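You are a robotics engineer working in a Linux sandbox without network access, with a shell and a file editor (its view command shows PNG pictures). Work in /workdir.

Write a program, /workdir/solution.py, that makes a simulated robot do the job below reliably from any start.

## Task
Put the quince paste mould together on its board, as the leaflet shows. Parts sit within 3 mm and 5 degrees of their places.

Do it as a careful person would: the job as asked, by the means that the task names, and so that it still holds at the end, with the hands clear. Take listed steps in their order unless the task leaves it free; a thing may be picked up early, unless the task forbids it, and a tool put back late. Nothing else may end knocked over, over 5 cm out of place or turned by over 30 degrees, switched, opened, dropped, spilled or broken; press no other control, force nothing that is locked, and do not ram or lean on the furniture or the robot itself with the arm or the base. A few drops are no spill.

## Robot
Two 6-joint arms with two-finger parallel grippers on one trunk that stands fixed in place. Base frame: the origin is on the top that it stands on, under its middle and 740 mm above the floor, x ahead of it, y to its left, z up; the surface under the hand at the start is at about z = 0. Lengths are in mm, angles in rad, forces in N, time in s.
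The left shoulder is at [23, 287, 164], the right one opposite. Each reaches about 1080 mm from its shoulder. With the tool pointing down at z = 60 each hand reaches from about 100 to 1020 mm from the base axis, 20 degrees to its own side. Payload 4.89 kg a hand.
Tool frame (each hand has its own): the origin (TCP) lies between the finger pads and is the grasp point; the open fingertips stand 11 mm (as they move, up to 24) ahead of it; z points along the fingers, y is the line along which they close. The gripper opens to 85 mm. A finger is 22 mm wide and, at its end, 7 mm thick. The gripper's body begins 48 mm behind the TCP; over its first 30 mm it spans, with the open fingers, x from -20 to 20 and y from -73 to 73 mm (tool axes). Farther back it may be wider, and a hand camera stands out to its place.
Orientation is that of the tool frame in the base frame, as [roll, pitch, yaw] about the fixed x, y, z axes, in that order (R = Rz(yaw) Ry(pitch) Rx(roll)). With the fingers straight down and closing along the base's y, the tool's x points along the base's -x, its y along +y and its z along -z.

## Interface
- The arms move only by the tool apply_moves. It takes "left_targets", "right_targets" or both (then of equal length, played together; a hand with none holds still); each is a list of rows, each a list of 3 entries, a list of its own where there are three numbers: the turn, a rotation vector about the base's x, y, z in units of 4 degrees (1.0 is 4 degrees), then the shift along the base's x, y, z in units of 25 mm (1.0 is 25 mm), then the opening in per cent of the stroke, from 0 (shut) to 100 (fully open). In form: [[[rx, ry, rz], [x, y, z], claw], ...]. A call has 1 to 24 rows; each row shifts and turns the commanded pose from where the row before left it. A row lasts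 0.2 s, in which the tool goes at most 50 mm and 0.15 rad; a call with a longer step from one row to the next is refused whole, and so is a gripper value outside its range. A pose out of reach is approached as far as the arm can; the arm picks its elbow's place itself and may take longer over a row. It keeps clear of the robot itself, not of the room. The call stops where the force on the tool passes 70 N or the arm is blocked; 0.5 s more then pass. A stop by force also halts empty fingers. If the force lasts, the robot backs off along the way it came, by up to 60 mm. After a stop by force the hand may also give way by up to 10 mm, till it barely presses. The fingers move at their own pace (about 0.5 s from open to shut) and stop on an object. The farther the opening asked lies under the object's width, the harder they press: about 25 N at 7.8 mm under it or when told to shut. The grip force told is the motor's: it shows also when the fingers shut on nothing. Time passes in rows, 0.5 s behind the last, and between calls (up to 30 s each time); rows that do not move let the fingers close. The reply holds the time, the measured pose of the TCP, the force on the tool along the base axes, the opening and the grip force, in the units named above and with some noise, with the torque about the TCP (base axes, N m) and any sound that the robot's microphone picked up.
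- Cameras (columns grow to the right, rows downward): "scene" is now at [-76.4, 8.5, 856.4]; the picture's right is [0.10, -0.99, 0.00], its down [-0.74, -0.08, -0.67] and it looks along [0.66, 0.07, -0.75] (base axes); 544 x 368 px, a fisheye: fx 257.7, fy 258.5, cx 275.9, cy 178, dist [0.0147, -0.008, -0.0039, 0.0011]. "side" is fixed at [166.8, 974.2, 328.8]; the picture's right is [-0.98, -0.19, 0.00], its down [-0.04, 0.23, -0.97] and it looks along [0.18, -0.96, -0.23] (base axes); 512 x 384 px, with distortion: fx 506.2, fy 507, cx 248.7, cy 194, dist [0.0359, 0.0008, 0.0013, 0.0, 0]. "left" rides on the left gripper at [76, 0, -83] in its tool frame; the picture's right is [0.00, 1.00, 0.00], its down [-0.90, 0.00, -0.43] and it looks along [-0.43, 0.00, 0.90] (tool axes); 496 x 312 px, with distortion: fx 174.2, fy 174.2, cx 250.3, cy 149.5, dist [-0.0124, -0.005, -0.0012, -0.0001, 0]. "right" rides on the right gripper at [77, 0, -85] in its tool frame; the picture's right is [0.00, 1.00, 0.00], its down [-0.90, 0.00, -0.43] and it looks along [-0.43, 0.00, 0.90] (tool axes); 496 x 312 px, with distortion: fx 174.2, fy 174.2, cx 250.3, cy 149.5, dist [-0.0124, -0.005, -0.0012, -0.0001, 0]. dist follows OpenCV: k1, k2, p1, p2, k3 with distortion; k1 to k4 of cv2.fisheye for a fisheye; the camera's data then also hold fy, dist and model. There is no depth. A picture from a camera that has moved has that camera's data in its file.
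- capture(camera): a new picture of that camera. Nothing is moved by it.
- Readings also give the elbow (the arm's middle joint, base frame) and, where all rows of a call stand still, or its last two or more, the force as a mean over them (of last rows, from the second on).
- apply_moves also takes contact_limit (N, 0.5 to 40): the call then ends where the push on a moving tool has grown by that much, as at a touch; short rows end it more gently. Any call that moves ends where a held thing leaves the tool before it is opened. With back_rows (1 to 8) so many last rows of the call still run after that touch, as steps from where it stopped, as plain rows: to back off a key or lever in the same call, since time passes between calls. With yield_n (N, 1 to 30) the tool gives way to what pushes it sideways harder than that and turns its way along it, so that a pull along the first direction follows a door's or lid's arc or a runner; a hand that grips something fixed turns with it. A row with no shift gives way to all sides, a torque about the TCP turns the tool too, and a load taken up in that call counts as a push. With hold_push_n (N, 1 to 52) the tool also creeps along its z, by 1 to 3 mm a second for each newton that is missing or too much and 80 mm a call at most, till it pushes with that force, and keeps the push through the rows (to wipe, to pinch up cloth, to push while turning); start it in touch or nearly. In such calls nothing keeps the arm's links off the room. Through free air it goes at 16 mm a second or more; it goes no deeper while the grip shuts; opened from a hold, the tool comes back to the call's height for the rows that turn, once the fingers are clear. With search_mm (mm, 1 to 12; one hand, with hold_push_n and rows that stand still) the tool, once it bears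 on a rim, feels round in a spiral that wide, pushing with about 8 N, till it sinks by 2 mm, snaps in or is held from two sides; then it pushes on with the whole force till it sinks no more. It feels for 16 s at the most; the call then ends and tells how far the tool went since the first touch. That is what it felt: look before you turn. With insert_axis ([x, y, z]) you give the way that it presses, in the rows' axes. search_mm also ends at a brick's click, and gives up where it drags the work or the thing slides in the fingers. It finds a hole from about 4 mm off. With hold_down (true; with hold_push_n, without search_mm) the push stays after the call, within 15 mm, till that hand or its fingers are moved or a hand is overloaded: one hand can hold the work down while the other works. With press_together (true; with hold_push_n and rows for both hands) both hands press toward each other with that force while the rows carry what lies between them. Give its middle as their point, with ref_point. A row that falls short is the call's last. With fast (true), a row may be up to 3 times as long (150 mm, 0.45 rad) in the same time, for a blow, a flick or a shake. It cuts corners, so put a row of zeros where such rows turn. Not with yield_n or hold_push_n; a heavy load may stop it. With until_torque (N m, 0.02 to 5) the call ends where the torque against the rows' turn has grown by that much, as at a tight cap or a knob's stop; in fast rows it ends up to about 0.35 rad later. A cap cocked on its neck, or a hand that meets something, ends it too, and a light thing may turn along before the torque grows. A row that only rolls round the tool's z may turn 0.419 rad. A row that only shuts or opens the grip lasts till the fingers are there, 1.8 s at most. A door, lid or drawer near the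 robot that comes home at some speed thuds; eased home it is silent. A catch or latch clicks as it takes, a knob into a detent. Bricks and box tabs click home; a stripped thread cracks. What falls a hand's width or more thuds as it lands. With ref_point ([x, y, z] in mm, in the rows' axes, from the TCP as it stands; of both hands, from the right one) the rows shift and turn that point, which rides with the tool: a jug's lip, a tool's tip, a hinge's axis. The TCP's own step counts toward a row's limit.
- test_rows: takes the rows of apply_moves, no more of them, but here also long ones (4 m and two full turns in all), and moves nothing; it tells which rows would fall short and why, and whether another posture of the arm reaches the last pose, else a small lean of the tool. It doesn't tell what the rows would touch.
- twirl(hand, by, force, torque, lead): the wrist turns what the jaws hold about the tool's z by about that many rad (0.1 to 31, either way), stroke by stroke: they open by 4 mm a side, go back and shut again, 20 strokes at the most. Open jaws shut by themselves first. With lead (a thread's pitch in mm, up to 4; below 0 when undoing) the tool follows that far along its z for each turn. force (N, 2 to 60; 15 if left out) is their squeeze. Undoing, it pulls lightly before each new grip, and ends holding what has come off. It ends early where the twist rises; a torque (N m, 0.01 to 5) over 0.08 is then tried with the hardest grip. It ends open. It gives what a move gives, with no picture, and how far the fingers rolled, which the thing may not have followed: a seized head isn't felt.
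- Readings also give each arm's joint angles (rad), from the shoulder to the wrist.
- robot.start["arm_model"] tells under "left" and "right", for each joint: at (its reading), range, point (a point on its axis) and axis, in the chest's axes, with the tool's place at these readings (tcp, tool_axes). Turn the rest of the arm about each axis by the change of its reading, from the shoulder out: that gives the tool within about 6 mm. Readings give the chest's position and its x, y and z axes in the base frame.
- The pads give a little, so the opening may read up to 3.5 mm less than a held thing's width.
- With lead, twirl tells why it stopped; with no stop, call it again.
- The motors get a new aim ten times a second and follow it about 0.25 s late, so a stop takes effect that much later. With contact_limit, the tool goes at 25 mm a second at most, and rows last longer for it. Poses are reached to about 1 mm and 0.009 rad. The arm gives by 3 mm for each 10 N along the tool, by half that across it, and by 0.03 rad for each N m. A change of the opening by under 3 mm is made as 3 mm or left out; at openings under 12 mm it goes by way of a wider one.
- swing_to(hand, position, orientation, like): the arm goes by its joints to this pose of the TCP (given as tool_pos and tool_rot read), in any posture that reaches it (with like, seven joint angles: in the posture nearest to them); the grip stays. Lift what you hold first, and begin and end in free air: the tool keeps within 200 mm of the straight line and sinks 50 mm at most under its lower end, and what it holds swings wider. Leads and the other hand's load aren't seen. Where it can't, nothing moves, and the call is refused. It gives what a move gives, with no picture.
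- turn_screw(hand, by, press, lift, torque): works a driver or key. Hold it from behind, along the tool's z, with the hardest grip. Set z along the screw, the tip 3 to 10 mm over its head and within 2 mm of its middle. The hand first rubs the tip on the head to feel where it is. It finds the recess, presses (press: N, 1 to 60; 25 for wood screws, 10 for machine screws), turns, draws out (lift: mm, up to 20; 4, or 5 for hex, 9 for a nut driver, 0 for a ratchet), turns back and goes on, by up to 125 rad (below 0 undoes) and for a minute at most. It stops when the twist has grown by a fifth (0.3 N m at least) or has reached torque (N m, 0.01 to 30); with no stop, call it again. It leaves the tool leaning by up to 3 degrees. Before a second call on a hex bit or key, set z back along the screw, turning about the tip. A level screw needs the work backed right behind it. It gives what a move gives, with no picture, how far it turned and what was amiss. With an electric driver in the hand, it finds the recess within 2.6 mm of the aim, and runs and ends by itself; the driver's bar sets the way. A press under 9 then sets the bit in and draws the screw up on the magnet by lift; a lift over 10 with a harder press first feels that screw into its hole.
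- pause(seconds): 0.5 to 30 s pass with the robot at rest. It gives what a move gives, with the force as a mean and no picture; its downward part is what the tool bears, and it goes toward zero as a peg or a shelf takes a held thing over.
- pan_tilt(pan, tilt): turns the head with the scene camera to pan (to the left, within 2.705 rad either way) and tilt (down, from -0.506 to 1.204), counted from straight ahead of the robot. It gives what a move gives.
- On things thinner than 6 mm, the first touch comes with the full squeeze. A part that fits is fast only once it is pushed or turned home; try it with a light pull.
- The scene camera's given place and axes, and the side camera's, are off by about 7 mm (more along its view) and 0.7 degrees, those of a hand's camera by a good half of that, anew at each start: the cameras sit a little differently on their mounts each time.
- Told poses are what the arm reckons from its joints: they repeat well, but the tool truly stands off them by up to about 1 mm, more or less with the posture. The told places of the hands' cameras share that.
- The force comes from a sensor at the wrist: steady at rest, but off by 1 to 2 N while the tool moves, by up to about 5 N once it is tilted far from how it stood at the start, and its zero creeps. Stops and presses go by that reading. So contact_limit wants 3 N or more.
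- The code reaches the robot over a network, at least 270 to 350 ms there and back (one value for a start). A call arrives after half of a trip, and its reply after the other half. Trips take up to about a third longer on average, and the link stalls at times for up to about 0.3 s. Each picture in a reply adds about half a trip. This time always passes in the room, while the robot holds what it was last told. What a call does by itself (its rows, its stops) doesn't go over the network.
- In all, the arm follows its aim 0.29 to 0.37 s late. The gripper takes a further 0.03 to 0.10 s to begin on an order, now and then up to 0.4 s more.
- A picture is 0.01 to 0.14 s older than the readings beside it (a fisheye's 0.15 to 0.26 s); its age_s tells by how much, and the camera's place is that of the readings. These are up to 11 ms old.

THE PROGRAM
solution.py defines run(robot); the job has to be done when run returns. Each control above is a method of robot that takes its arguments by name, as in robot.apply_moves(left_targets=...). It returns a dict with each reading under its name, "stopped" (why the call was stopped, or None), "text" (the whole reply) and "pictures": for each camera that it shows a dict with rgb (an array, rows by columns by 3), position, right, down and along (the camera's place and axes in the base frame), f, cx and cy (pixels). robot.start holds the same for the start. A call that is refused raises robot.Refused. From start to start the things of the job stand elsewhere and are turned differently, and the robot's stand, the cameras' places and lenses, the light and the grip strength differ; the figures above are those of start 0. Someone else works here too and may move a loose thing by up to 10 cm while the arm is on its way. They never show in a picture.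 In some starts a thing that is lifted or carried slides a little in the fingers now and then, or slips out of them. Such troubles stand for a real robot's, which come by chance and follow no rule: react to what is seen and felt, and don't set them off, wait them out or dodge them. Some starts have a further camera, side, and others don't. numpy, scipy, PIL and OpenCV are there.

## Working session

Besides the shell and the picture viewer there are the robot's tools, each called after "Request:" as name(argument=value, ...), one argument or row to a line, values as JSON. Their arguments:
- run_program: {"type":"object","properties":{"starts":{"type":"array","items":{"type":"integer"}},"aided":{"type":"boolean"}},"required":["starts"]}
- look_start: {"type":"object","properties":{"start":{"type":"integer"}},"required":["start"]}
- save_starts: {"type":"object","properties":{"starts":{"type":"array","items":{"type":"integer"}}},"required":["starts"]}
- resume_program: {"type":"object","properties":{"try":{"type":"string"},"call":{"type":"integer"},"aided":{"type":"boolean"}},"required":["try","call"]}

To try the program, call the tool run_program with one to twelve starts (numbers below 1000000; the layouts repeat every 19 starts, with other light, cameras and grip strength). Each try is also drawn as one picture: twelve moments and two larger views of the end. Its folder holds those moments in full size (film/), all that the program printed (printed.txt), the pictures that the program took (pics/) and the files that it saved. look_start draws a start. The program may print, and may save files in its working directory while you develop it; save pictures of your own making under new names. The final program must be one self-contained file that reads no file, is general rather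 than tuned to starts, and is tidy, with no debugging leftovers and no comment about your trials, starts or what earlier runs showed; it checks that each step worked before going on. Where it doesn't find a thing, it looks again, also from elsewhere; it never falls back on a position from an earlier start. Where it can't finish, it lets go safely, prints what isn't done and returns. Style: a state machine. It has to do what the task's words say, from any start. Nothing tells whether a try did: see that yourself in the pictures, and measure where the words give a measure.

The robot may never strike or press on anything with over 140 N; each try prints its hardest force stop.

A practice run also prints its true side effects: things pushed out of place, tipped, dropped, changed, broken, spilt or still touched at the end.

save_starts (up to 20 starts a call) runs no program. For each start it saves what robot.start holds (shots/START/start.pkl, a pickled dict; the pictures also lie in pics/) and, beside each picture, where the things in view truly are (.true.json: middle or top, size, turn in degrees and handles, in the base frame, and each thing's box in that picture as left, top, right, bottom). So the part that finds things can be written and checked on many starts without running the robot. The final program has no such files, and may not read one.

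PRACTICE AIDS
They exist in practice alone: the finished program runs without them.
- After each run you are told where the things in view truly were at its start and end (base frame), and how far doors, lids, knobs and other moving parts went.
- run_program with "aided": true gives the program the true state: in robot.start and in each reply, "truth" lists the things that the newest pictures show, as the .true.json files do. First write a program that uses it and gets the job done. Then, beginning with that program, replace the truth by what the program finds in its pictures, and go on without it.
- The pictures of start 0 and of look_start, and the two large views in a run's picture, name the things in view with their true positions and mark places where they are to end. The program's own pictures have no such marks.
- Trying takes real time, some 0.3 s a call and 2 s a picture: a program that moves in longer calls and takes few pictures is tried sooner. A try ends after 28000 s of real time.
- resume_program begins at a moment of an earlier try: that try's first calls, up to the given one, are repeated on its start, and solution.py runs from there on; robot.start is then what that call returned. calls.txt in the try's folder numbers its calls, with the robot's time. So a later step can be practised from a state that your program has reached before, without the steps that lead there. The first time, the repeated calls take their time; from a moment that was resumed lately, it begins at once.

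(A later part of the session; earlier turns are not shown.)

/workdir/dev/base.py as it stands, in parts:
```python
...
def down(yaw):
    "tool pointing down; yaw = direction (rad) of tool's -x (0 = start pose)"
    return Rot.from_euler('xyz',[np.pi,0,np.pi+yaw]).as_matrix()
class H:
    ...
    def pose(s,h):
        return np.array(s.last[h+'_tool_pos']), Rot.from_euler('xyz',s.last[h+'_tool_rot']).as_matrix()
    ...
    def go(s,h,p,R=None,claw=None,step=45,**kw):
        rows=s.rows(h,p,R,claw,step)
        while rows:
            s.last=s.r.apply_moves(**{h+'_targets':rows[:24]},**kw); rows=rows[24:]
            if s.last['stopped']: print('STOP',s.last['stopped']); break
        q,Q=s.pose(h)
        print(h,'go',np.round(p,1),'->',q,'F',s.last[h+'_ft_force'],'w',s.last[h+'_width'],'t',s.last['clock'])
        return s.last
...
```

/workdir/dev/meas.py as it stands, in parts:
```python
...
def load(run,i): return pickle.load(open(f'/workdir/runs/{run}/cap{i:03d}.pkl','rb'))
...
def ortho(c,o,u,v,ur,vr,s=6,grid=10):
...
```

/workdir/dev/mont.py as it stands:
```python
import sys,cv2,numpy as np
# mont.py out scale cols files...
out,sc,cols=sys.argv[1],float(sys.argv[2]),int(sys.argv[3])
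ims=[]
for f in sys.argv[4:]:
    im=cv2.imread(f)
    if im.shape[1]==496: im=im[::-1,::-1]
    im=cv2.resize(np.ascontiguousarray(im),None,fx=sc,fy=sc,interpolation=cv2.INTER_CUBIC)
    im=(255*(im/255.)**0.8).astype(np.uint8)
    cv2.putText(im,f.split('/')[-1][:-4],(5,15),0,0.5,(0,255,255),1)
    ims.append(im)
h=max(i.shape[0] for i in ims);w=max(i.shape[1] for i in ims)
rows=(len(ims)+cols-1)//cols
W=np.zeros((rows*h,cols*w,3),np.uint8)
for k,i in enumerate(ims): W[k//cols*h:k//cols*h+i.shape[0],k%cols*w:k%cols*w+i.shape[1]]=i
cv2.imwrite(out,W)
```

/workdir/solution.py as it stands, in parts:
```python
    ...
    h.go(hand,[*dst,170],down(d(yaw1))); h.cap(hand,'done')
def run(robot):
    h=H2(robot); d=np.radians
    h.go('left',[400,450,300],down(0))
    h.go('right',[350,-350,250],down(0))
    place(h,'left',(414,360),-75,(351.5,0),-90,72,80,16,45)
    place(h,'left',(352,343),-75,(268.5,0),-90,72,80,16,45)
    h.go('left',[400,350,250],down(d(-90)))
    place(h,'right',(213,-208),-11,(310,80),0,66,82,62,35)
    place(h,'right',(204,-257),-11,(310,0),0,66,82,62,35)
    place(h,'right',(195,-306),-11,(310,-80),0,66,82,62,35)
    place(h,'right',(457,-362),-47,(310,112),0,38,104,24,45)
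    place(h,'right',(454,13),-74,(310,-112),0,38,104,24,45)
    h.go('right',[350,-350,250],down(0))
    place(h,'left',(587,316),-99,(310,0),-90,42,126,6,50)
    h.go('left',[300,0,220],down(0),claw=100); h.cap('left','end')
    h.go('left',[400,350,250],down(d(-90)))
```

Request:
run_program(
  starts=[3],
  aided=true,
)

```text
start 3: the program ran to its end; ended at 202 s after 151 calls; force stops 0; side effects: none; picture: runs/006_start3/film.png
truly, at the start (base frame, mm): mould side middle [414.0, 360.0, 47.0], turned -75.0 degrees; mould side middle [352.0, 343.0, 47.0], turned 105.0 degrees; cross wall middle [213.0, -208.0, 43.0], turned -11.0 degrees; cross wall middle [204.0, -257.0, 43.0], turned -11.0 degrees; cross wall middle [195.0, -306.0, 43.0], turned -11.0 degrees; dark tie bar middle [457.0, -362.0, 21.0], turned 133.0 degrees; dark tie bar middle [454.0, 13.0, 21.0], turned -74.0 degrees; mould lid middle [587.0, 316.0, 19.0], turned 81.0 degrees; leaflet middle [610.0, -52.0, 133.0], turned -87.0 degrees; long rack middle [383.0, 351.0, 13.0], turned -75.0 degrees; mould board middle [310.0, 0.0, 17.0], turned -90.0 degrees; short rack middle [204.0, -257.0, 13.0], turned -11.0 degrees
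truly, at the end (base frame, mm): mould side middle [352.0, 0.0, 55.0], turned -90.0 degrees; mould side middle [269.0, 0.0, 55.0], turned 90.0 degrees; cross wall middle [310.0, 80.0, 59.0], turned 0.0 degrees; cross wall middle [204.0, -257.0, 43.0], turned -11.0 degrees; cross wall middle [195.0, -306.0, 43.0], turned -11.0 degrees; dark tie bar middle [457.0, -362.0, 21.0], turned 133.0 degrees; dark tie bar middle [454.0, 13.0, 21.0], turned -74.0 degrees; mould lid middle [311.0, 1.0, 103.0], turned 90.0 degrees; long rack middle [383.0, 351.0, 13.0], turned -75.0 degrees; short rack middle [204.0, -257.0, 13.0], turned -11.0 degrees; mould board middle [310.0, 0.0, 17.0], turned -90.0 degrees
3, -1.0, 0.5] w 0.0 t 154.0
right go [454  13 200] -> [458.5  23.1 288.9] F [0.1, -0.8, -0.7] w 0.0 t 156.2
right go [ 310 -112  200] -> [ 314.1 -101.9  288.8] F [0.2, -0.5, 0.1] w 0.0 t 159.3
right go [ 310 -112  136] -> [ 313.8 -102.1  224.8] F [0.1, -0.7, 0.5] w 0.0 t 161.2
   hover  [313.8, -102.1, 224.8] [3.135, 0.001, 3.142] [0.1, -0.7, 0.5] [0.1, 0.02, 0.01] 161.2
right go [ 310 -112  107] -> [ 314.7 -101.9  195.6] F [0.6, -0.6, 0.9] w 0.0 t 163.9
   in  [314.7, -101.9, 195.6] [3.135, 0.001, 3.142] [0.6, -0.6, 0.9] [0.08, 0.09, 0.01] 163.9
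right go [ 310 -112  101] -> [ 314.5 -102.2  190.1] F [-0.6, -0.1, 0.4] w 0.0 t 165.3
   seat  [314.5, -102.2, 190.1] [3.135, 0.001, 3.142] [-0.6, -0.1, 0.4] [0.0, -0.08, 0.0] 165.3
   seat  [314.6, -102.1, 190.2] [3.133, 0.001, 3.142] [-0.4, -0.2, 0.7] [0.03, -0.06, 0.0] 166.6
right go [ 314.6 -102.1  190.2] -> [318.9 -91.8 278.7] F [0.0, -0.4, 0.0] w 38.0 t 168.6
right go [ 310 -112  170] -> [ 314.6 -101.3  259.1] F [-0.2, -0.3, 0.0] w 38.0 t 169.8
right go [ 350 -350  250] -> [ 354.  -339.9  338.5] F [0.1, -0.8, 0.4] w 38.0 t 172.4
left go [587 316 170] -> [587.5 315.9 169.4] F [-0.3, -0.7, 0.0] w 42.4 t 174.4
left go [587 316  42] -> [586.7 316.4  42. ] F [-3.0, -0.1, 1.0] w 43.2 t 176.5
left go [587 316  42] -> [587.8 316.1  42. ] F [-0.8, -0.1, 1.1] w 16.0 t 178.4
left go [587 316 200] -> [587.6 316.2 199.2] F [-0.4, -0.8, -1.6] w 16.0 t 180.7
left go [310   0 200] -> [ 3.096e+02 -2.000e-01  1.995e+02] F [0.0, -0.3, -1.2] w 16.0 t 183.7
left go [310   0 140] -> [310.4   0.5 139.4] F [-0.4, -0.3, -1.2] w 16.0 t 185.7
   hover  [310.4, 0.5, 139.4] [-3.14, -0.004, 1.573] [-0.4, -0.3, -1.2] [0.03, -0.05, 0.02] 185.7
left go [310   0 129] -> [ 3.105e+02 -1.000e-01  1.294e+02] F [0.2, -1.7, 1.0] w 16.0 t 187.7
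   in  [310.5, -0.1, 129.4] [-3.14, -0.007, 1.573] [0.2, -1.7, 1.0] [0.19, 0.04, 0.01] 187.7
left go [310   0 123] -> [310.8  -1.3 127.1] F [-1.2, -1.7, 10.5] w 16.0 t 189.1
   seat  [310.8, -1.3, 127.1] [-3.142, 0.0, 1.573] [-1.2, -1.7, 10.5] [0.1, 0.03, 0.01] 189.1
   seat  [310.8, -1.4, 127.1] [-3.142, 0.0, 1.573] [-1.1, -1.5, 10.4] [0.06, 0.03, 0.01] 190.5
left go [310.8  -1.4 127.1] -> [311.   -1.4 126.7] F [0.0, -0.7, -0.1] w 42.4 t 192.2
left go [310   0 170] -> [ 3.101e+02 -1.000e-01  1.696e+02] F [0.1, -0.5, -0.4] w 42.4 t 193.4
left go [300   0 220] -> [3.009e+02 2.000e-01 2.202e+02] F [-0.3, -0.6, -0.6] w 85.2 t 197.3
left go [400 350 250] -> [400.1 350.6 250. ] F [-0.4, -0.7, 0.1] w 85.2 t 201.5
```

```bash
cd /workdir; sed -n 3,62p runs/006_start3/printed.txt | cut -c1-200 | grep -vE "^(left_|right_|chest|head|right joints)"
```

```text
left go [414 360 170] -> [413.6 359.2 169.4] F [-0.5, 0.3, -0.1] w 38.0 t 7.1
left go [414 360  72] -> [413.7 360.   71.8] F [-0.2, -0.1, 0.1] w 38.0 t 9.2
left go [414 360  72] -> [413.6 360.   71.8] F [0.1, 0.0, 0.2] w 12.0 t 11.1
left go [414 360 200] -> [413.5 359.8 199.3] F [-0.2, -0.5, -1.3] w 12.0 t 13.3
left go [351.5   0.  200. ] -> [ 3.514e+02 -3.000e-01  1.994e+02] F [-0.3, 0.4, -1.3] w 12.0 t 16.1
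left go [351.5   0.  104. ] -> [ 3.516e+02 -3.000e-01  1.036e+02] F [-0.3, 0.2, -1.1] w 12.0 t 18.2
   hover  [351.6, -0.3, 103.6] [-3.14, 0.0, 1.567] [-0.3, 0.2, -1.1] [-0.02, -0.03, 0.01] 18.2
left go [351.5   0.   83. ] -> [ 3.52e+02 -3.00e-01  8.32e+01] F [-1.3, 0.4, -0.7] w 12.0 t 20.7
   in  [352.0, -0.3, 83.2] [-3.14, 0.0, 1.569] [-1.3, 0.4, -0.7] [0.01, -0.06, 0.04] 20.7
left go [351.5   0.   77. ] -> [ 3.521e+02 -2.000e-01  8.000e+01] F [-3.1, 2.4, 8.1] w 12.0 t 22.1
   seat  [352.1, -0.2, 80.0] [-3.14, 0.0, 1.569] [-3.1, 2.4, 8.1] [0.04, -0.02, 0.05] 22.1
   seat  [352.1, -0.2, 80.0] [-3.14, 0.0, 1.569] [-2.9, 2.4, 8.1] [0.04, 0.02, 0.05] 23.4
left go [ 3.521e+02 -2.000e-01  8.000e+01] -> [ 3.522e+02 -3.000e-01  7.960e+01] F [-1.1, 0.0, 0.1] w 38.4 t 25.8
left go [351.5   0.  170. ] -> [ 3.521e+02 -3.000e-01  1.698e+02] F [-0.6, -0.4, -0.4] w 38.4 t 27.3
left go [352 343 170] -> [352.3 343.1 169.5] F [-0.3, 0.0, -0.1] w 38.4 t 30.4
left go [352 343  72] -> [352.4 343.4  71.7] F [-0.7, 0.2, 0.0] w 38.4 t 32.6
left go [352 343  72] -> [352.3 343.3  71.9] F [-0.6, 0.2, -0.2] w 12.0 t 34.5
left go [352 343 200] -> [352.7 343.4 199.6] F [-0.8, 0.2, -1.1] w 12.0 t 36.6
left go [268.5   0.  200. ] -> [ 2.694e+02 -2.000e-01  1.994e+02] F [-0.3, -0.7, -0.7] w 12.0 t 39.1
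left go [268.5   0.  104. ] -> [2.697e+02 1.000e-01 1.036e+02] F [-0.5, -0.3, -1.4] w 12.0 t 41.3
   hover  [269.7, 0.1, 103.6] [3.139, -0.002, 1.571] [-0.5, -0.3, -1.4] [0.04, -0.07, 0.02] 41.3
left go [268.5   0.   83. ] -> [269.3  -0.   82.7] F [-0.7, -0.9, -0.9] w 12.0 t 43.7
   in  [269.3, -0.0, 82.7] [3.139, -0.002, 1.571] [-0.7, -0.9, -0.9] [0.14, -0.08, 0.0] 43.7
left go [268.5   0.   77. ] -> [269.3   0.   79.9] F [-2.7, 2.2, 8.1] w 12.0 t 45.1
   seat  [269.3, 0.0, 79.9] [3.139, -0.002, 1.571] [-2.7, 2.2, 8.1] [0.13, -0.04, 0.05] 45.1
   seat  [269.3, 0.0, 79.9] [3.139, -0.002, 1.571] [-2.7, 2.0, 7.8] [0.05, -0.07, 0.04] 46.4
left go [269.3   0.   79.9] -> [270.5  -0.5  79.9] F [-0.5, -0.7, -0.2] w 38.4 t 48.8
left go [268.5   0.  170. ] -> [268.8   0.3 169.7] F [-0.3, 0.0, -0.3] w 38.4 t 50.4
left go [400 350 250] -> [400.1 349.7 249.3] F [-0.1, -0.4, -0.2] w 38.4 t 53.7
right go [ 213 -208  170] -> [ 212.6 -208.2  170.7] F [0.1, -0.5, 0.7] w 30.0 t 55.7
right go [ 213 -208   66] -> [ 213.2 -207.9   66.3] F [-0.3, -0.9, 0.8] w 30.0 t 57.8
right go [ 213 -208   66] -> [ 213.  -208.1   66.1] F [-0.4, -1.0, 1.1] w 8.0 t 59.6
right go [ 213 -208  200] -> [ 213.3 -208.1  200.1] F [0.4, -0.7, 0.6] w 8.0 t 61.8
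right go [310  80 200] -> [310.2  80.2 199.7] F [-0.8, -0.3, -0.1] w 8.0 t 64.2
right go [310  80 152] -> [310.4  80.  152.5] F [-0.4, -0.5, 1.0] w 8.0 t 66.1
   hover  [310.4, 80.0, 152.5] [-3.141, 0.004, -3.138] [-0.4, -0.5, 1.0] [0.07, -0.05, 0.0] 66.1
right go [310  80  85] -> [310.7  80.   84.9] F [-0.3, -0.6, 1.0] w 8.0 t 70.4
   in  [310.7, 80.0, 84.9] [-3.14, 0.004, -3.138] [-0.3, -0.6, 1.0] [0.08, -0.04, 0.0] 70.4
right go [310  80  79] -> [310.9  80.   81.9] F [-0.5, -3.1, 7.8] w 8.0 t 71.8
   seat  [310.9, 80.0, 81.9] [-3.142, -0.002, -3.138] [-0.5, -3.1, 7.8] [0.16, 0.09, 0.02] 71.8
   seat  [310.9, 80.0, 81.9] [-3.142, 0.0, -3.138] [-0.4, -3.4, 7.7] [0.21, 0.12, 0.01] 73.1
right go [310.9  80.   81.9] -> [311.6  80.1  82. ] F [-0.3, -0.4, 0.4] w 30.0 t 74.8
right go [310  80 170] -> [310.2  79.3 169.5] F [-0.2, -0.7, 0.4] w 30.0 t 76.2
right go [ 204 -257  170] -> [ 205.3 -256.9  169.5] F [-0.2, -0.1, 0.4] w 30.0 t 79.3
right go [ 204 -257   66] -> [ 204.6 -256.9   94.5] F [0.0, -0.5, 0.8] w 30.0 t 81.4
right go [ 204 -257   66] -> [ 205.6 -256.6   96.9] F [-0.6, -0.6, 7.0] w 0.0 t 83.3
STOP stopped in row 3 (right hand): the held thing left the tool; the commanded pose is now the measured one
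right go [ 204 -257  200] -> [ 204.4 -257.   184.9] F [0.1, -1.0, 0.5] w 0.0 t 85.2
right go [310   0 200] -> [3.100e+02 1.000e-01 1.845e+02] F [-0.5, -0.9, 0.7] w 0.0 t 87.6
right go [310   0 152] -> [3.101e+02 1.000e-01 1.366e+02] F [0.2, -0.8, 0.4] w 0.0 t 89.5
   hover  [310.1, 0.1, 136.6] [3.138, 0.002, 3.134] [0.2, -0.8, 0.4] [0.12, 0.02, 0.01] 89.5
right go [310   0  85] -> [ 3.10e+02 -2.00e-01  6.99e+01] F [-0.5, -0.6, 1.0] w 0.0 t 93.8
   in  [310.0, -0.2, 69.9] [3.136, 0.002, 3.135] [-0.5, -0.6, 1.0] [0.08, -0.08, 0.01] 93.8
right go [310   0  79] -> [ 3.102e+02 -3.000e-01  6.380e+01] F [0.1, -0.4, 0.4] w 0.0 t 95.2
   seat  [310.2, -0.3, 63.8] [3.136, 0.002, 3.135] [0.1, -0.4, 0.4] [0.05, 0.02, -0.01] 95.2
   seat  [310.2, -0.3, 63.8] [3.136, 0.002, 3.135] [0.4, -0.8, 0.4] [0.1, 0.06, 0.01] 96.5
right go [ 3.102e+02 -3.000e-01  6.380e+01] -> [3.102e+02 1.000e-01 5.140e+01] F [-1.8, -0.9, 8.6] w 30.4 t 98.2
right go [310   0 170] -> [310.   -0.4 155.2] F [-0.5, -0.8, 0.5] w 30.0 t 99.8
right go [ 195 -306  170] -> [ 198.8 -295.8  154.6] F [-0.3, -0.6, 0.9] w 30.0 t 103.1
right go [ 195 -306   66] -> [ 198.8 -296.3  154.3] F [-0.4, -0.8, 0.7] w 30.0 t 104.8
```

```bash
cd /workdir/dev; python3 - <<'EOF'
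import json,glob
L={}
for s in range(19):
    th={}
    for f in glob.glob(f'/workdir/shots/{s}/pics/*.true.json'):
        for t in json.load(open(f))['things']:
            th[(t['name'],tuple(t['centre']))]=t
    L[s]=[(t['name'],t['centre'][0],t['centre'][1],t['yaw']) for k,t in sorted(th.items())]
json.dump(L,open('layouts.json','w'))
open('e4.py','w').write('L='+repr(L)+'''
def run(robot):
    h=H(robot); d=np.radians
    h.go('left',[450,400,350],down(0))
    h.go('right',[450,-400,350],down(0))
    Z={'cross wall':66,'mould side':72,'dark tie bar':38,'mould lid':42}
    first=0
    for s,T in L.items():
        for n,x,y,yaw in T:
            if n not in Z: continue
            hand='left' if y>100 else 'right'
            b=np.array([60,420 if hand=='left' else -420])
            dist=np.hypot(x-b[0],y-b[1])
            if dist>300: continue
            out=[]
            for hd in (hand,'left' if hand=='right' else 'right'):
              for fl in (0,180):
                a=(yaw+fl+180)%360-180
                p0,R0=h.pose(hd)
                rows=[[[0,0,a/4],list((np.array([x,y,200])-p0)/25),40],[[0,0,0],[0,0,(Z[n]-200)/25],40]]
                rows=[[r[0],[float(v) for v in r[1]],r[2]] for r in rows]
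                r=robot.test_rows(**{hd+'_targets':rows})
                if first<1: print(r); first+=1
                print(s,n,x,y,round(dist),hd,a,'|',r['text'].replace('\\n',' ')[:400])
''')
EOF
cat base.py e4.py > ../solution.py
```

```text
(no output)
```

Request:
run_program(
  starts=[3],
)

```text
start 3: the program ran to its end; ended at 118 s after 346 calls; force stops 0; side effects: none; picture: runs/007_start3/film.png
truly, at the start (base frame, mm): mould side middle [414.0, 360.0, 47.0], turned -75.0 degrees; mould side middle [352.0, 343.0, 47.0], turned 105.0 degrees; cross wall middle [213.0, -208.0, 43.0], turned -11.0 degrees; cross wall middle [204.0, -257.0, 43.0], turned -11.0 degrees; cross wall middle [195.0, -306.0, 43.0], turned -11.0 degrees; dark tie bar middle [457.0, -362.0, 21.0], turned 133.0 degrees; dark tie bar middle [454.0, 13.0, 21.0], turned -74.0 degrees; mould lid middle [587.0, 316.0, 19.0], turned 81.0 degrees; leaflet middle [610.0, -52.0, 133.0], turned -87.0 degrees; long rack middle [383.0, 351.0, 13.0], turned -75.0 degrees; mould board middle [310.0, 0.0, 17.0], turned -90.0 degrees; short rack middle [204.0, -257.0, 13.0], turned -11.0 degrees
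truly, at the end (base frame, mm): mould side middle [414.0, 360.0, 47.0], turned -75.0 degrees; mould side middle [352.0, 343.0, 47.0], turned 105.0 degrees; cross wall middle [213.0, -208.0, 43.0], turned -11.0 degrees; cross wall middle [204.0, -257.0, 43.0], turned -11.0 degrees; cross wall middle [195.0, -306.0, 43.0], turned -11.0 degrees; dark tie bar middle [457.0, -362.0, 21.0], turned 133.0 degrees; dark tie bar middle [454.0, 13.0, 21.0], turned -74.0 degrees; mould lid middle [587.0, 316.0, 19.0], turned 81.0 degrees; long rack middle [383.0, 351.0, 13.0], turned -75.0 degrees; short rack middle [204.0, -257.0, 13.0], turned -11.0 degrees
pose from here; it does with the tool turned by [-0.07, 0.244, 0.0] rad about the base axes)
18 cross wall 234.0 -423.0 174 left 16.0 | left hand would fall short: row 2 (row 2: the arm would meet the other arm; short by 24.0 mm and 0.0 rad; no clear posture reaches the last pose from here; it does with the tool turned by [-0.227, 0.122, 0.0] rad about the base axes)
18 cross wall 234.0 -423.0 174 left -164.0 | every row is in reach
18 dark tie bar 154.0 -140.0 295 right 88.0 | every row is in reach
18 dark tie bar 154.0 -140.0 295 right -92.0 | every row is in reach
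18 dark tie bar 154.0 -140.0 295 left 88.0 | left hand would fall short: row 2 (row 2: the arm would meet the other arm; short by 125.0 mm and 0.0 rad; no clear posture reaches the last pose from here; it does with the tool turned by [-0.262, 0.017, 0.0] rad about the base axes)
18 dark tie bar 154.0 -140.0 295 left -92.0 | every row is in reach
18 mould side 189.0 259.0 206 left 102.0 | left hand would fall short: row 2 (row 2: the arm would meet the robot's body; short by 79.0 mm and 0.0 rad; no clear posture reaches the last pose from here; it does with the tool turned by [0.14, 0.227, 0.0] rad about the base axes)
18 mould side 189.0 259.0 206 left -78.0 | left hand would fall short: row 2 (row 2: the arm would meet the robot's body; short by 77.0 mm and 0.0 rad; another posture of the arm reaches the last pose)
18 mould side 189.0 259.0 206 right 102.0 | right hand would fall short: row 1, 2 (row 1: the arm would meet the other arm; short by 48.0 mm and 0.122 rad; no clear posture reaches the last pose from here)
18 mould side 189.0 259.0 206 right -78.0 | right hand would fall short: row 1, 2 (row 1: the arm would meet the other arm; short by 38.0 mm and 0.07 rad; no clear posture reaches the last pose from here)
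18 mould side 251.0 273.0 241 left -78.0 | every row is in reach
18 mould side 251.0 273.0 241 left 102.0 | every row is in reach
18 mould side 251.0 273.0 241 right -78.0 | right hand would fall short: row 2 (row 2: the arm would meet the other arm; short by 84.0 mm and 0.0 rad; no clear posture reaches the last pose from here; it does with the tool turned by [-0.052, 0.262, 0.0] rad about the base axes)
18 mould side 251.0 273.0 241 right 102.0 | right hand would fall short: row 2 (row 2: the arm would meet the other arm; short by 83.0 mm and 0.0 rad; no clear posture reaches the last pose from here; it does with the tool turned by [-0.227, 0.14, 0.0] rad about the base axes)
```

```bash
cd /workdir; F=runs/007_start3/printed.txt; sed -n 3p $F | cut -c1-900; python3 - <<'EOF'
import re,collections
D=collections.OrderedDict()
for l in open('/workdir/runs/007_start3/printed.txt'):
    if '|' not in l: continue
    a,b=l.split('|',1); w=a.split()
    key=' '.join(w[:-2]); 
    if 'every row' in b: t='OK'
    else:
        t=('body' if "robot's body" in b else 'other' if 'other arm' in b else 'self' if 'itself' in b else b[30:90])+re.search(r'row (\d)',b).group(1)+':'+re.search(r'short by (\d+)',b).group(1)+('P' if 'another posture' in b else '')
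    D.setdefault(key,[]).append(f'{w[-2][0]}{float(w[-1]):.0f}={t}')
for k,v in sorted(D.items(),key=lambda kv:int(kv[0].split()[-1])):
    if int(k.split()[-1])<262 or 'OK' not in v[0] or 'OK' not in v[1]: print(k.replace('.0','').replace('cross ','').replace('mould ','').replace('dark tie ',''),*v)
EOF
```

```text
{'stopped': None, 'text': 'every row is in reach', 'every row is in reach': '', 'pictures': {}}
10 wall 184 -330 153 r-14=body1:17 r166=row 1, 2 (row 1: joint 6 at its end (1 is at the shoulder); 1:24 l-14=other1:56 l166=ow 1, 2 (row 1: joint 6 at its end (1 is at the shoulder); s1:224
6 wall 204 -364 155 r5=body1:27 r-175=body1:35 l5=other2:92 l-175=other2:73
1 wall 199 -349 156 r21=body1:32 r-159=body1:38 l21=other1:24 l-159=other1:36
1 wall 216 -396 158 r21=body1:36 r-159=body1:35 l21=other2:80 l-159=OK
13 bar 169 -299 163 r133=body1:38 r-47=body1:25 l133=ow 1, 2 (row 1: joint 6 at its end (1 is at the shoulder); s1:121 l-47=other1:102
4 bar 104 -261 165 r-55=body1:73 r125=body1:88 l-55=other1:119 l125=ow 1, 2 (row 1: joint 6 at its end (1 is at the shoulder); s1:106
18 wall 220 -375 166 r16=body1:20 r-164=body1:24 l16=other2:77 l-164=OK
1 wall 181 -303 168 r21=body1:13 r-159=body1:24 l21=other1:57 l-159=other1:34
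16 wall 199 -325 168 r11=body1:9 r-169=body1:15 l11=other1:3 l-169=other1:4
18 wall 207 -327 174 r16=body1:5 r-164=body1:7 l16=other2:127 l-164=other2:127
18 wall 234 -423 174 r16=body1:36 r-164=body1:36 l16=other2:24 l-164=OK
6 wall 199 -314 175 r5=body2:92 r-175=body2:80 l5=other1:17 l-175=other2:114
3 wall 195 -306 177 r-11=body2:94 r169=row 1, 2 (row 1: joint 6 at its end (1 is at the shoulder); 1:4 l-11=other1:28 l169=ow 1, 2 (row 1: joint 6 at its end (1 is at the shoulder); s1:218
7 wall 194 -298 181 r36=body2:133 r-144=body2:134 l36=other1:25 l-144=other1:32
7 wall 223 -339 182 r36=body1:7 r-144=body1:9 l36=other2:114 l-144=other2:114
11 side 238 379 183 l79=body2:124 l-101=body2:121 r79=OK r-101=OK
2 wall 199 -293 188 r4=body2:87 r-176=body2:57 l4=other1:21 l-176=other2:120
6 side 229 337 188 l98=body1:5 l-82=body1:5 r98=other2:120 r-82=other2:121
8 wall 208 -301 190 r2=body2:85 r-178=body2:53 l2=other1:7 l-178=other2:106
0 side 233 336 192 l103=body2:128 l-77=body2:127 r103=other2:113 r-77=other2:113
7 wall 164 -258 193 r36=body2:77 r-144=body2:46 l36=other1:58 l-144=other1:22
10 wall 196 -281 194 r-14=body2:81 r166=body2:40 l-14=other1:17 l166=ow 1, 2 (row 1: joint 6 at its end (1 is at the shoulder); s1:200
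16 wall 189 -275 194 r11=body2:82 r-169=body2:39 l11=other1:32 l-169=other2:130
6 wall 195 -264 206 r5=body2:66 r-175=row 1, 2 (row 1: joint 6 at its end (1 is at the shoulder); 1:11P l5=other1:20 l-175=other2:121
18 side 189 259 206 l102=body2:79 l-78=body2:77P r102=other1:48 r-78=other1:38
1 side 236 310 208 l75=body2:68P l-105=body2:65P r75=other2:109 r-105=other2:109
7 side 234 305 209 l96=body2:77P l-84=body2:76P r96=other2:128 r-84=other2:129
3 wall 204 -257 217 r-11=body2:32 r169=OK l-11=other2:134 l169=ow 1, 2 (row 1: joint 6 at its end (1 is at the shoulder); s1:196
10 side 277 405 218 l77=OK l-103=OK r77=OK r-103=OK
15 side 277 400 218 l61=OK l-119=OK r61=OK r-119=row 1, 2 (row 1: joint 6 at its end (1 is at the shoulder); 1:50P
13 wall 278 -396 219 r-4=OK r176=row 1, 2 (row 1: joint 6 at its end (1 is at the shoulder); 1:36P l-4=OK l176=ow 1, 2 (row 1: joint 6 at its end (1 is at the shoulder); s1:248P
15 wall 238 -287 222 r36=OK r-144=OK l36=other2:60 l-144=other2:13
2 wall 196 -243 223 r4=body2:27 r-176=row 1, 2 (row 1: joint 6 at its end (1 is at the shoulder); 1:22P l4=other1:10 l-176=other2:119
8 wall 205 -251 223 r2=body2:28 r-178=row 1, 2 (row 1: joint 6 at its end (1 is at the shoulder); 1:20P l2=other1:6 l-178=other2:109
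4 wall 279 -372 224 r-9=body2:15 r171=row 1, 2 (row 1: joint 6 at its end (1 is at the shoulder); 1:24P l-9=OK l171=ow 1, 2 (row 1: joint 6 at its end (1 is at the shoulder); s1:227P
4 side 213 256 224 l87=OK l-93=OK r87=other1:34 r-93=other1:31
15 wall 208 -246 228 r36=OK r-144=OK l36=other2:131 l-144=other2:102
16 wall 179 -226 228 r11=body2:13 r-169=row 1, 2 (row 1: joint 6 at its end (1 is at the shoulder); 1:23P l11=other1:19 l-169=other2:133
16 side 281 360 229 l80=OK l-100=OK r80=OK r-100=OK
17 wall 213 -249 229 r-2=OK r178=OK l-2=other2:133 l178=ow 1, 2 (row 1: joint 6 at its end (1 is at the shoulder); s1:210
12 wall 258 -302 230 r31=OK r-149=OK l31=OK l-149=OK
0 wall 272 -322 234 r-26=OK r154=OK l-26=other2:21 l154=ow 1, 2 (row 1: joint 6 at its end (1 is at the shoulder); s1:163P
13 wall 282 -346 234 r-4=OK r176=row 1, 2 (row 1: joint 6 at its end (1 is at the shoulder); 1:22P l-4=OK l176=ow 1, 2 (row 1: joint 6 at its end (1 is at the shoulder); s1:228P
12 wall 231 -259 235 r31=OK r-149=OK l31=other2:110 l-149=other2:45
12 wall 284 -345 236 r31=OK r-149=OK l31=OK l-149=OK
10 wall 208 -233 238 r-14=OK r166=OK l-14=other2:114 l166=ow 1, 2 (row 1: joint 6 at its end (1 is at the shoulder); s1:179
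18 side 251 273 241 l-78=OK l102=OK r-78=other2:84 r102=other2:83
6 side 292 346 244 l-82=OK l98=OK r-82=OK r98=OK
15 wall 178 -206 244 r36=OK r-144=OK l36=other1:11 l-144=other2:114
0 side 295 351 245 l-77=OK l103=OK r-77=OK r103=OK
11 wall 280 -310 246 r26=OK r-154=OK l26=OK l-154=OK
11 side 300 367 246 l-101=OK l79=OK r-101=OK r79=OK
4 wall 287 -323 247 r-9=OK r171=row 1, 2 (row 1: joint 6 at its end (1 is at the shoulder); 1:7P l-9=OK l171=ow 1, 2 (row 1: joint 6 at its end (1 is at the shoulder); s1:205P
11 wall 258 -265 251 r26=OK r-154=OK l26=other2:54 l-154=OK
5 side 236 239 252 l100=OK l-80=OK r100=other2:85 r-80=other2:85
6 bar -34 -182 256 r124=OK r-56=OK l124=ow 1, 2 (row 1: joint 6 at its end (1 is at the shoulder); s1:144 l-56=other1:84P
13 side 217 218 256 l86=OK l-94=OK r86=other1:6 r-94=other1:5
13 wall 285 -296 257 r-4=OK r176=row 1, 2 (row 1: joint 6 at its end (1 is at the shoulder); 1:4P l-4=OK l176=ow 1, 2 (row 1: joint 6 at its end (1 is at the shoulder); s1:207P
8 bar 304 -333 259 r-89=OK r91=OK l-89=OK l91=OK
17 side 319 405 259 l71=OK l-109=OK r71=other1:50P r-109=other1:50P
7 side 297 312 260 l-84=OK l96=OK r-84=OK r96=OK
3 wall 213 -208 261 r-11=OK r169=OK l-11=OK l169=ow 1, 2 (row 1: joint 6 at its end (1 is at the shoulder); s1:174P
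2 wall 192 -194 262 r4=OK r-176=row 1, 2 (row 1: joint 6 at its end (1 is at the shoulder); 1:42P l4=other2:109 l-176=OK
8 wall 203 -201 262 r2=OK r-178=row 1, 2 (row 1: joint 6 at its end (1 is at the shoulder); 1:40P l2=other2:107 l-178=OK
5 wall 342 -418 282 r-10=OK r170=row 1, 2 (row 1: joint 6 at its end (1 is at the shoulder); 1:23P l-10=other1:74P l170=ow 1, 2 (row 1: joint 6 at its end (1 is at the shoulder); s1:229P
1 bar 353 -433 293 r-32=OK r148=row 2 (row 2: joint 6 at its end (1 is at the shoulder); sho2:143P l-32=other1:90P l148=ow 1, 2 (row 1: joint 6 at its end (1 is at the shoulder); s1:162P
5 wall 350 -369 294 r-10=OK r170=row 1, 2 (row 1: joint 6 at its end (1 is at the shoulder); 1:12P l-10=other1:25P l170=ow 1, 2 (row 1: joint 6 at its end (1 is at the shoulder); s1:207P
```

```bash
cd /workdir/dev; cat > m0_head.py <<'EOF'
import cv2
import numpy as np
from scipy.spatial.transform import Rotation
EOF
cat > m1_geom.py <<'EOF'


def wrap(angle):
    return (angle + np.pi) % (2 * np.pi) - np.pi


def turn(vector):
    return Rotation.from_rotvec(vector).as_matrix()


def turn_of(matrix):
    return Rotation.from_matrix(matrix).as_rotvec()


def frame(position=(0, 0, 0), rotation=None):
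    pose = np.eye(4)
    pose[:3, 3] = position
    if rotation is not None:
        pose[:3, :3] = rotation
    return pose


def upright(x, y, z, yaw):
    return frame((x, y, z), turn([0, 0, yaw]))


def yaw_of(pose):
    return np.arctan2(pose[1, 0], pose[0, 0])


def apply(pose, points):
    return points @ pose[:3, :3].T + pose[:3, 3]


def shifted(pose, by):
    return frame(by) @ pose


inverse = np.linalg.inv
FINGERS_DOWN = frame(rotation=np.diag([-1.0, 1.0, -1.0]))
EOF
cat > e5.py <<'EOF'
import pickle
class Arm:
    def __init__(s, job, name):
        s.job, s.name = job, name
        s.sign = 1 if name == 'left' else -1
        m = job.robot.start['arm_model'][name]
        s.base = np.array(m['point'][0][:2])
        s.offset = abs((np.array(m['tcp']) - m['point'][0]) @ m['axis'][1])
        s.aim = s.pose(); s.claw = 100
    def pose(s):
        r = s.job.last
        return frame(r[s.name + '_tool_pos'], Rotation.from_euler('xyz', r[s.name + '_tool_rot']).as_matrix())
    def polar(s, T):
        v = T[:2, 3] - s.base; d = max(np.hypot(*v), s.offset + 1)
        a = np.arctan2(v[1], v[0]) + s.sign * np.arcsin(s.offset / d)
        a = wrap(a)
        return np.array([a, np.sqrt(d * d - s.offset ** 2), T[2, 3], wrap(yaw_of(T @ FINGERS_DOWN) - a)])
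    def from_polar(s, q):
        a, r, z, tw = q
        xy = s.base + r * np.array([np.cos(a), np.sin(a)]) - s.sign * s.offset * np.array([-np.sin(a), np.cos(a)])
        return upright(*xy, z, a + tw) @ FINGERS_DOWN
    def arc(s, A, B):
        a, b = s.polar(A), s.polar(B)
        n = int(np.ceil(max(abs(b[0] - a[0]) * (max(a[1], b[1]) + 60) / 35, np.hypot(*(b - a)[1:3]) / 30, abs(b[0] + b[3] - a[0] - a[3]) / .14, 1)))
        return [s.from_polar(a + (b - a) * k / n) for k in range(1, n)] + [B]
    def rows(s, path, step=45, start=None):
        out = []; A = s.aim if start is None else start
        for B in path:
            d = B[:3, 3] - A[:3, 3]; rv = turn_of(B[:3, :3] @ A[:3, :3].T)
            n = int(np.ceil(max(np.linalg.norm(d) / step, np.linalg.norm(rv) / .148, 1)))
            out += [[(np.degrees(rv) / 4 / n).tolist(), (d / 25 / n).tolist(), s.claw]] * n; A = B
        return out
    def go(s, path, step=45, **kw):
        rows = s.rows(path, step)
        while rows:
            s.job.last = s.job.robot.apply_moves(**{s.name + '_targets': rows[:24]}, **kw); rows = rows[24:]
            if s.job.last['stopped']:
                print('STOP', s.job.last['stopped']); s.aim = s.pose(); return False
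        s.aim = path[-1]
        e = s.pose()[:3, 3] - s.aim[:3, 3]
        if np.linalg.norm(e) > 3: print('short', s.name, e, s.job.last['text'][-300:])
        return True
    def test(s, path, start=None):
        return s.job.robot.test_rows(**{s.name + '_targets': s.rows(path, 1e9)})['text']
    def park(s):
        up = s.aim.copy(); up[2, 3] = max(up[2, 3], 400)
        q = s.polar(up); mid = s.from_polar([q[0], 330, 600, q[3]])
        s.go([up] + s.arc(up, mid) + s.arc(mid, s.from_polar([s.sign * np.radians(165), 330, 650, 0])))
    def unpark(s):
        mid = s.from_polar([0, 330, 600, 0])
        s.go(s.arc(s.aim, mid) + s.arc(mid, s.from_polar([0, 330, 350, 0])))
class Job:
    def __init__(s, robot):
        s.robot = robot; s.last = robot.start; s.n = 0
        s.arms = {n: Arm(s, n) for n in ('left', 'right')}
    def cap(s, c, tag=''):
        r = s.robot.capture(camera=c); p = r['pictures'][c]
        d = dict(p); d['tag'] = tag; d['cam'] = c; d['truth'] = r.get('truth')
        for h in ('left', 'right'):
            for k in ('_tool_pos', '_tool_rot', '_width'): d[h + k] = r.get(h + k, s.last.get(h + k))
        pickle.dump(d, open(f'cap{s.n:03d}.pkl', 'wb'))
        cv2.imwrite(f'cap{s.n:03d}_{tag}.png', p['rgb'][:, :, ::-1]); s.n += 1
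        return r
EOF
python3 - <<'EOF'
import json
L=json.load(open('/workdir/dev/layouts.json'))
open('/workdir/dev/e5b.py','w').write('L='+repr(L)+'''
def run(robot):
    j=Job(robot); d=np.radians
    for a in j.arms.values(): a.park()
    print(j.last['text'])
    for pan,tilt in ((0,1.2),(-1.6,.6),(-2.6,.6),(1.6,.6),(2.6,.6)):
        robot.pan_tilt(pan=pan,tilt=tilt); r=j.cap('scene','room')
    print(list(r))
    Z={'cross wall':66,'mould side':72,'dark tie bar':38,'mould lid':42}
    for hand in ('left','right'):
        a=j.arms[hand]; a.unpark()
        for s,T in L.items():
            for n,x,y,yaw in T:
                if n not in Z: continue
                if (y>100)==(hand=='left'): continue
                dist=np.hypot(x-60,abs(y)-420)
                if dist>262: continue
                for fl in (0,180):
                    G=upright(x,y,Z[n],d(yaw+fl))@FINGERS_DOWN; U=shifted(G,[0,0,125])
                    if abs(a.polar(G)[3])>3.0: t='twist'
                    else: t=a.test(a.arc(a.aim,U)[::-3][::-1]+[G])
                    print(s,n,x,y,round(dist),hand,round(np.degrees(a.polar(G)[3])),'|',t.replace('\\n',' ')[:300])
        a.park()
''')
EOF
cat m0_head.py m1_geom.py e5.py e5b.py > ../solution.py
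```

```text
(no output)
```

Request:
run_program(
  starts=[6],
  aided=true,
)

```text
start 6: the program crashed; ended at 46 s after 17 calls; force stops 0; side effects: none; picture: runs/008_start6/film.png
truly, at the start (base frame, mm): mould side middle [292.0, 346.0, 47.0], turned -82.0 degrees; mould side middle [229.0, 337.0, 47.0], turned 98.0 degrees; cross wall middle [195.0, -264.0, 43.0], turned 5.0 degrees; cross wall middle [199.0, -314.0, 43.0], turned 5.0 degrees; cross wall middle [204.0, -364.0, 43.0], turned 5.0 degrees; dark tie bar middle [-34.0, -182.0, 21.0], turned 124.0 degrees; dark tie bar middle [404.0, -315.0, 21.0], turned -115.0 degrees; mould lid middle [464.0, 362.0, 19.0], turned 165.0 degrees; leaflet middle [511.0, 40.0, 133.0], turned -87.0 degrees; mould board middle [210.0, 0.0, 17.0], turned -90.0 degrees
truly, at the end (base frame, mm): mould side middle [306.0, 337.0, 47.0], turned -88.0 degrees; mould side middle [237.0, 350.0, 47.0], turned 92.0 degrees; cross wall middle [195.0, -264.0, 43.0], turned 5.0 degrees; cross wall middle [199.0, -314.0, 43.0], turned 5.0 degrees; cross wall middle [204.0, -364.0, 43.0], turned 5.0 degrees; dark tie bar middle [-34.0, -182.0, 21.0], turned 124.0 degrees; dark tie bar middle [404.0, -315.0, 21.0], turned -115.0 degrees; mould lid middle [464.0, 362.0, 19.0], turned 165.0 degrees; long rack middle [270.0, 336.0, 13.0], turned -88.0 degrees; leaflet middle [511.0, 40.0, 133.0], turned -87.0 degrees
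5]
left_tool_rot: [-3.134, 0.0, -1.435]
left_ft_force: [0.1, 0.3, 0.9]
left_moment: [-0.06, 0.0, 0.0]
left_width: 85.2
left_grasp_force: 0.1
left_joint angles: [-1.499, -0.094, 0.0, 0.853, 0.759, 1.564, 0.208]
left_elbow: [64.0, 378.9, 587.0]
right_tool_pos: [159.0, -776.1, 386.8]
right_tool_rot: [-3.14, 0.0, -3.141]
right_ft_force: [-0.4, 1.0, 0.1]
right_moment: [-0.14, -0.05, 0.0]
right_width: 85.2
right_grasp_force: 0.1
right_joint angles: [-1.67, -0.344, 0.0, 1.747, 1.407, 1.571, -1.672]
right_elbow: [81.0, -278.0, 564.2]
right joints allow a turn about the tool's z of: [4.712, -1.396]
the left upper arm leant on something, up to 56 N
chest position: [0.1, -0.1, 164.0]
chest axes: [[1.0, -0.0001, 0.0003], [0.0001, 1.0, 0.0006], [-0.0003, -0.0006, 1.0]]
head pan, tilt: [0.229, 1.201]
hardest press of base, trunk or arm so far: 63 N
stops so far: 2
stopped in row 6 (left hand): the arm was blocked (upper arm on something outside); the commanded pose is now the measured one
['stopped', 'text', 'taken', 'truth', 'pictures']
short left [ 3.4     -1.30166 -2.8    ] , -1.672]
right_elbow: [81.0, -277.8, 564.0]
left joints allow a turn about the tool's z of: [2.967, -2.967]
chest position: [0.1, 0.0, 164.0]
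chest axes: [[1.0, 0.0, 0.0], [0.0, 1.0, 0.0], [0.0, 0.0, 1.0]]
head pan, tilt: [2.599, 0.6]
hardest press of base, trunk or arm so far: 87 N
stops so far: 3
0 cross wall 272.0 -322.0 234 left 38 | left hand would fall short: row 9, 10 (row 9: the arm would meet the other arm; short by 93.0 mm and 0.035 rad; no clear posture reaches the last pose from here; it does with the tool turned by [-0.227, 0.122, 0.0] rad about the base axes)
Traceback (most recent call last):
  File "solution.py", line 127, in run
    else: t=a.test(a.arc(a.aim,U)[::-3][::-1]+[G])
            ~~~~~~^^^^^^^^^^^^^^^^^^^^^^^^^^^^^^^^
  File "solution.py", line 87, in test
    return s.job.robot.test_rows(**{s.name + '_targets': s.rows(path, 1e9)})['text']
           ~~~~~~~~~~~~~~~~~~~~~^^^^^^^^^^^^^^^^^^^^^^^^^^^^^^^^^^^^^^^^^^^^
Refused: the rows must be a list of 1 to 24 entries
```

```bash
cd /workdir; R=runs/008_start6; grep -E "STOP|short" $R/printed.txt | cut -c1-200; ls $R/film; python3 dev/mont.py v/a.png 1 3 $R/cap00*.png
```

```text
STOP stopped in row 16 (left hand): the arm was blocked (upper arm on something outside); the commanded pose is now the measured one
STOP stopped in row 6 (left hand): the arm was blocked (upper arm on something outside); the commanded pose is now the measured one
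short left [ 3.4     -1.30166 -2.8    ] , -1.672]
0 cross wall 272.0 -322.0 234 left 38 | left hand would fall short: row 9, 10 (row 9: the arm would meet the other arm; short by 93.0 mm and 0.035 rad; no clear posture reaches the last pose from here
00_0s.png
01_6s.png
02_12s.png
03_15s.png
04_28s.png
05_28s.png
06_28s.png
07_31s.png
08_36s.png
09_38s.png
10_44s.png
11_46s.png
```

View /workdir/runs/008_start6/film.png

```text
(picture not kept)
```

View /workdir/v/a.png

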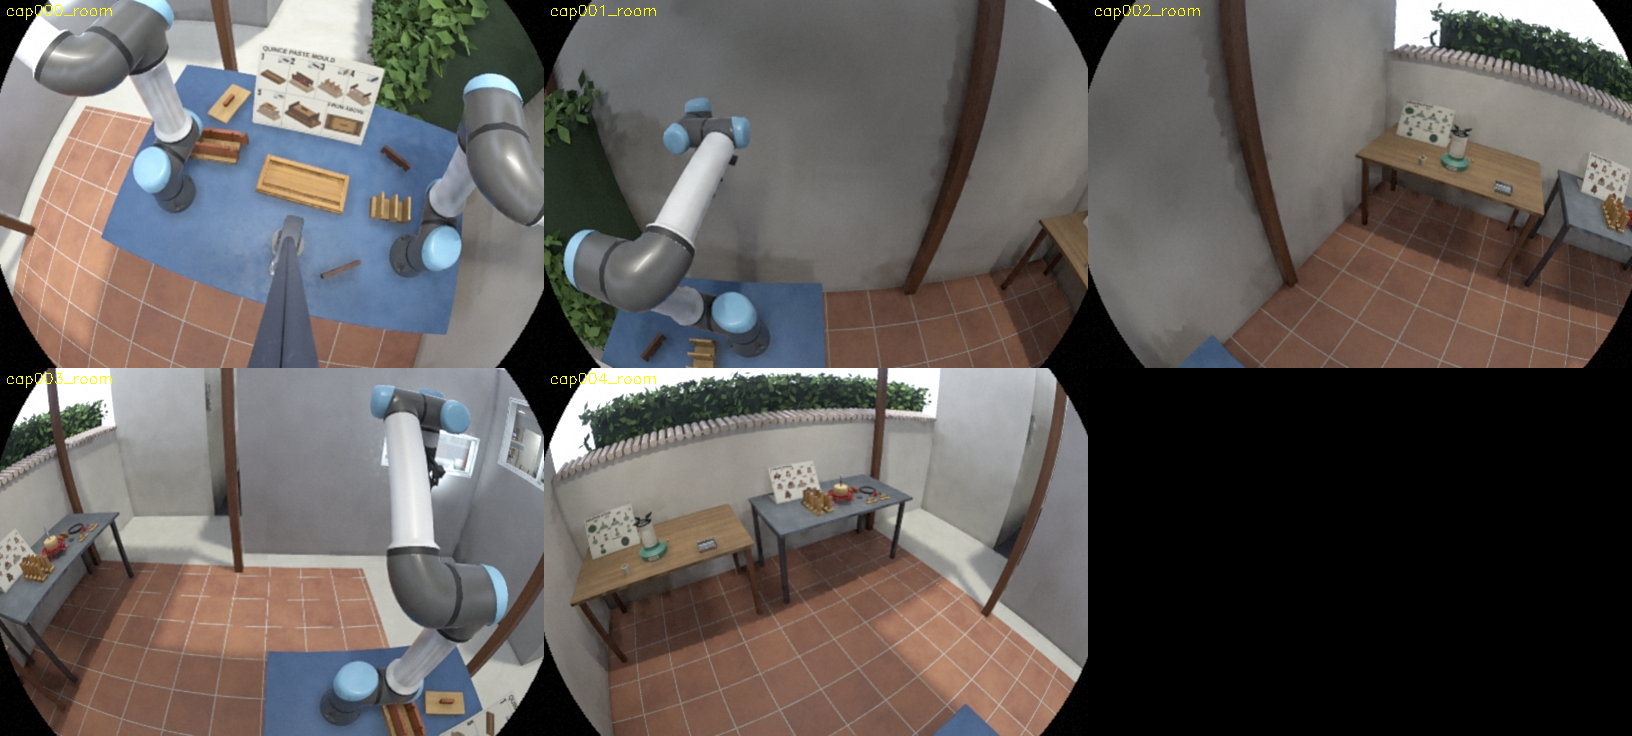

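```bash
cd /workdir/dev; cat > e6.py <<'EOF'
def aimcam(eye,at,up):
    a=np.array(at,float)-eye; a/=np.linalg.norm(a)
    dn=np.array(up,float); dn-=a*(dn@a); dn/=np.linalg.norm(dn)
    C=np.array([[0,1,0],[-.903,0,-.43],[-.43,0,.903]]).T
    R=Rotation.from_matrix(np.array([np.cross(dn,a),dn,a]).T@C.T).as_matrix()
    return frame(np.array(eye)-R@[76,0,-83],R)
def run(robot):
    j=Job(robot); d=np.radians
    L,R=j.arms['left'],j.arms['right']
    L.go([shifted(L.aim,[0,0,120])]); R.go([shifted(R.aim,[0,0,120])])
    L.go(L.arc(L.aim,L.from_polar([0,400,400,0])))
    R.go(R.arc(R.aim,R.from_polar([0,330,650,0])))
    print(j.last['right_joint angles'])
    T=aimcam(np.array([330.,-200,160]),[60,-280,160],[0,0,1])
    L.go([upright(330,-50,300,d(-90))@FINGERS_DOWN])
    T=aimcam(np.array([150.,-20,165]),[60,-280,165],[0,0,1]); print(T[:3,3],L.test([T]))
    L.go([shifted(T,[100,0,100]),T]); j.cap('left','sh'); print(j.last['right_joint angles'])
    L.go([shifted(T,[100,0,100])])
    R.go(R.arc(R.aim,R.from_polar([d(-60),330,650,0])))
    T=aimcam(np.array([330.,-130,165]),[200,-350,165],[0,0,1]); print(T[:3,3],L.test([T]))
    L.go([shifted(T,[50,50,60]),T]); j.cap('left','sh'); print(j.last['right_joint angles'])
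    L.go([shifted(T,[50,50,60])])
    R.go(R.arc(R.aim,R.from_polar([d(-90),330,650,0])))
    T=aimcam(np.array([190.,-100,165]),[190,-420,165],[0,0,1]); print(T[:3,3],L.test([T]))
    L.go([shifted(T,[50,50,60]),T]); j.cap('left','sh'); print(j.last['right_joint angles'])
EOF
cat m0_head.py m1_geom.py e5.py e6.py > ../solution.py
```

```text
(no output)
```

Request:
run_program(
  starts=[9],
  aided=true,
)

```text
start 9: the program ran to its end; ended at 31 s after 18 calls; force stops 0; side effects: none; picture: runs/009_start9/film.png
truly, at the start (base frame, mm): mould side middle [410.0, 336.0, 47.0], turned -69.0 degrees; mould side middle [350.0, 313.0, 47.0], turned 111.0 degrees; cross wall middle [350.0, -243.0, 43.0], turned 1.0 degrees; cross wall middle [351.0, -293.0, 43.0], turned 1.0 degrees; cross wall middle [352.0, -343.0, 43.0], turned 1.0 degrees; dark tie bar middle [527.0, -197.0, 21.0], turned -125.0 degrees; dark tie bar middle [525.0, -378.0, 21.0], turned 133.0 degrees; mould lid middle [609.0, 349.0, 19.0], turned 37.0 degrees; leaflet middle [684.0, -50.0, 133.0], turned -90.0 degrees; short rack middle [351.0, -293.0, 13.0], turned 1.0 degrees; mould board middle [360.0, 0.0, 17.0], turned -90.0 degrees
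truly, at the end (base frame, mm): mould side middle [410.0, 336.0, 47.0], turned -69.0 degrees; mould side middle [350.0, 313.0, 47.0], turned 111.0 degrees; cross wall middle [350.0, -243.0, 43.0], turned 1.0 degrees; cross wall middle [351.0, -293.0, 43.0], turned 1.0 degrees; cross wall middle [352.0, -343.0, 43.0], turned 1.0 degrees; dark tie bar middle [527.0, -197.0, 21.0], turned -125.0 degrees; dark tie bar middle [525.0, -378.0, 21.0], turned 133.0 degrees; mould lid middle [609.0, 349.0, 19.0], turned 37.0 degrees; short rack middle [351.0, -293.0, 13.0], turned 1.0 degrees; mould board middle [360.0, 0.0, 17.0], turned -90.0 degrees
[0.0, -0.042, 0.0, 0.728, 0.686, 1.569, 0.007]
[ 114.79885528 -121.69219587  197.93291226] every row is in reach
[0.0, -0.042, 0.0, 0.728, 0.684, 1.569, 0.005]
[ 275.2544304  -222.64634855  197.93291226] every row is in reach
[-1.045, -0.042, 0.0, 0.728, 0.686, 1.571, -0.002]
[ 190.         -207.61237517  197.93291226] every row is in reach
[-1.569, -0.044, 0.0, 0.731, 0.689, 1.571, 0.0]
```

```bash
cd /workdir/dev; python3 -c "
from meas import *
R='009_start9'
a=ortho(load(R,0),[60,-260,0],[-1,0,0],[0,0,1],(-130,130),(0,260),3,20)
b=ortho(load(R,2),[60,-420,0],[-1,0,0],[0,0,1],(-260,60),(0,260),3,20)
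cv2.imwrite('../v/a.png',np.hstack([a,b]))
"
```

```text
(no output)
```

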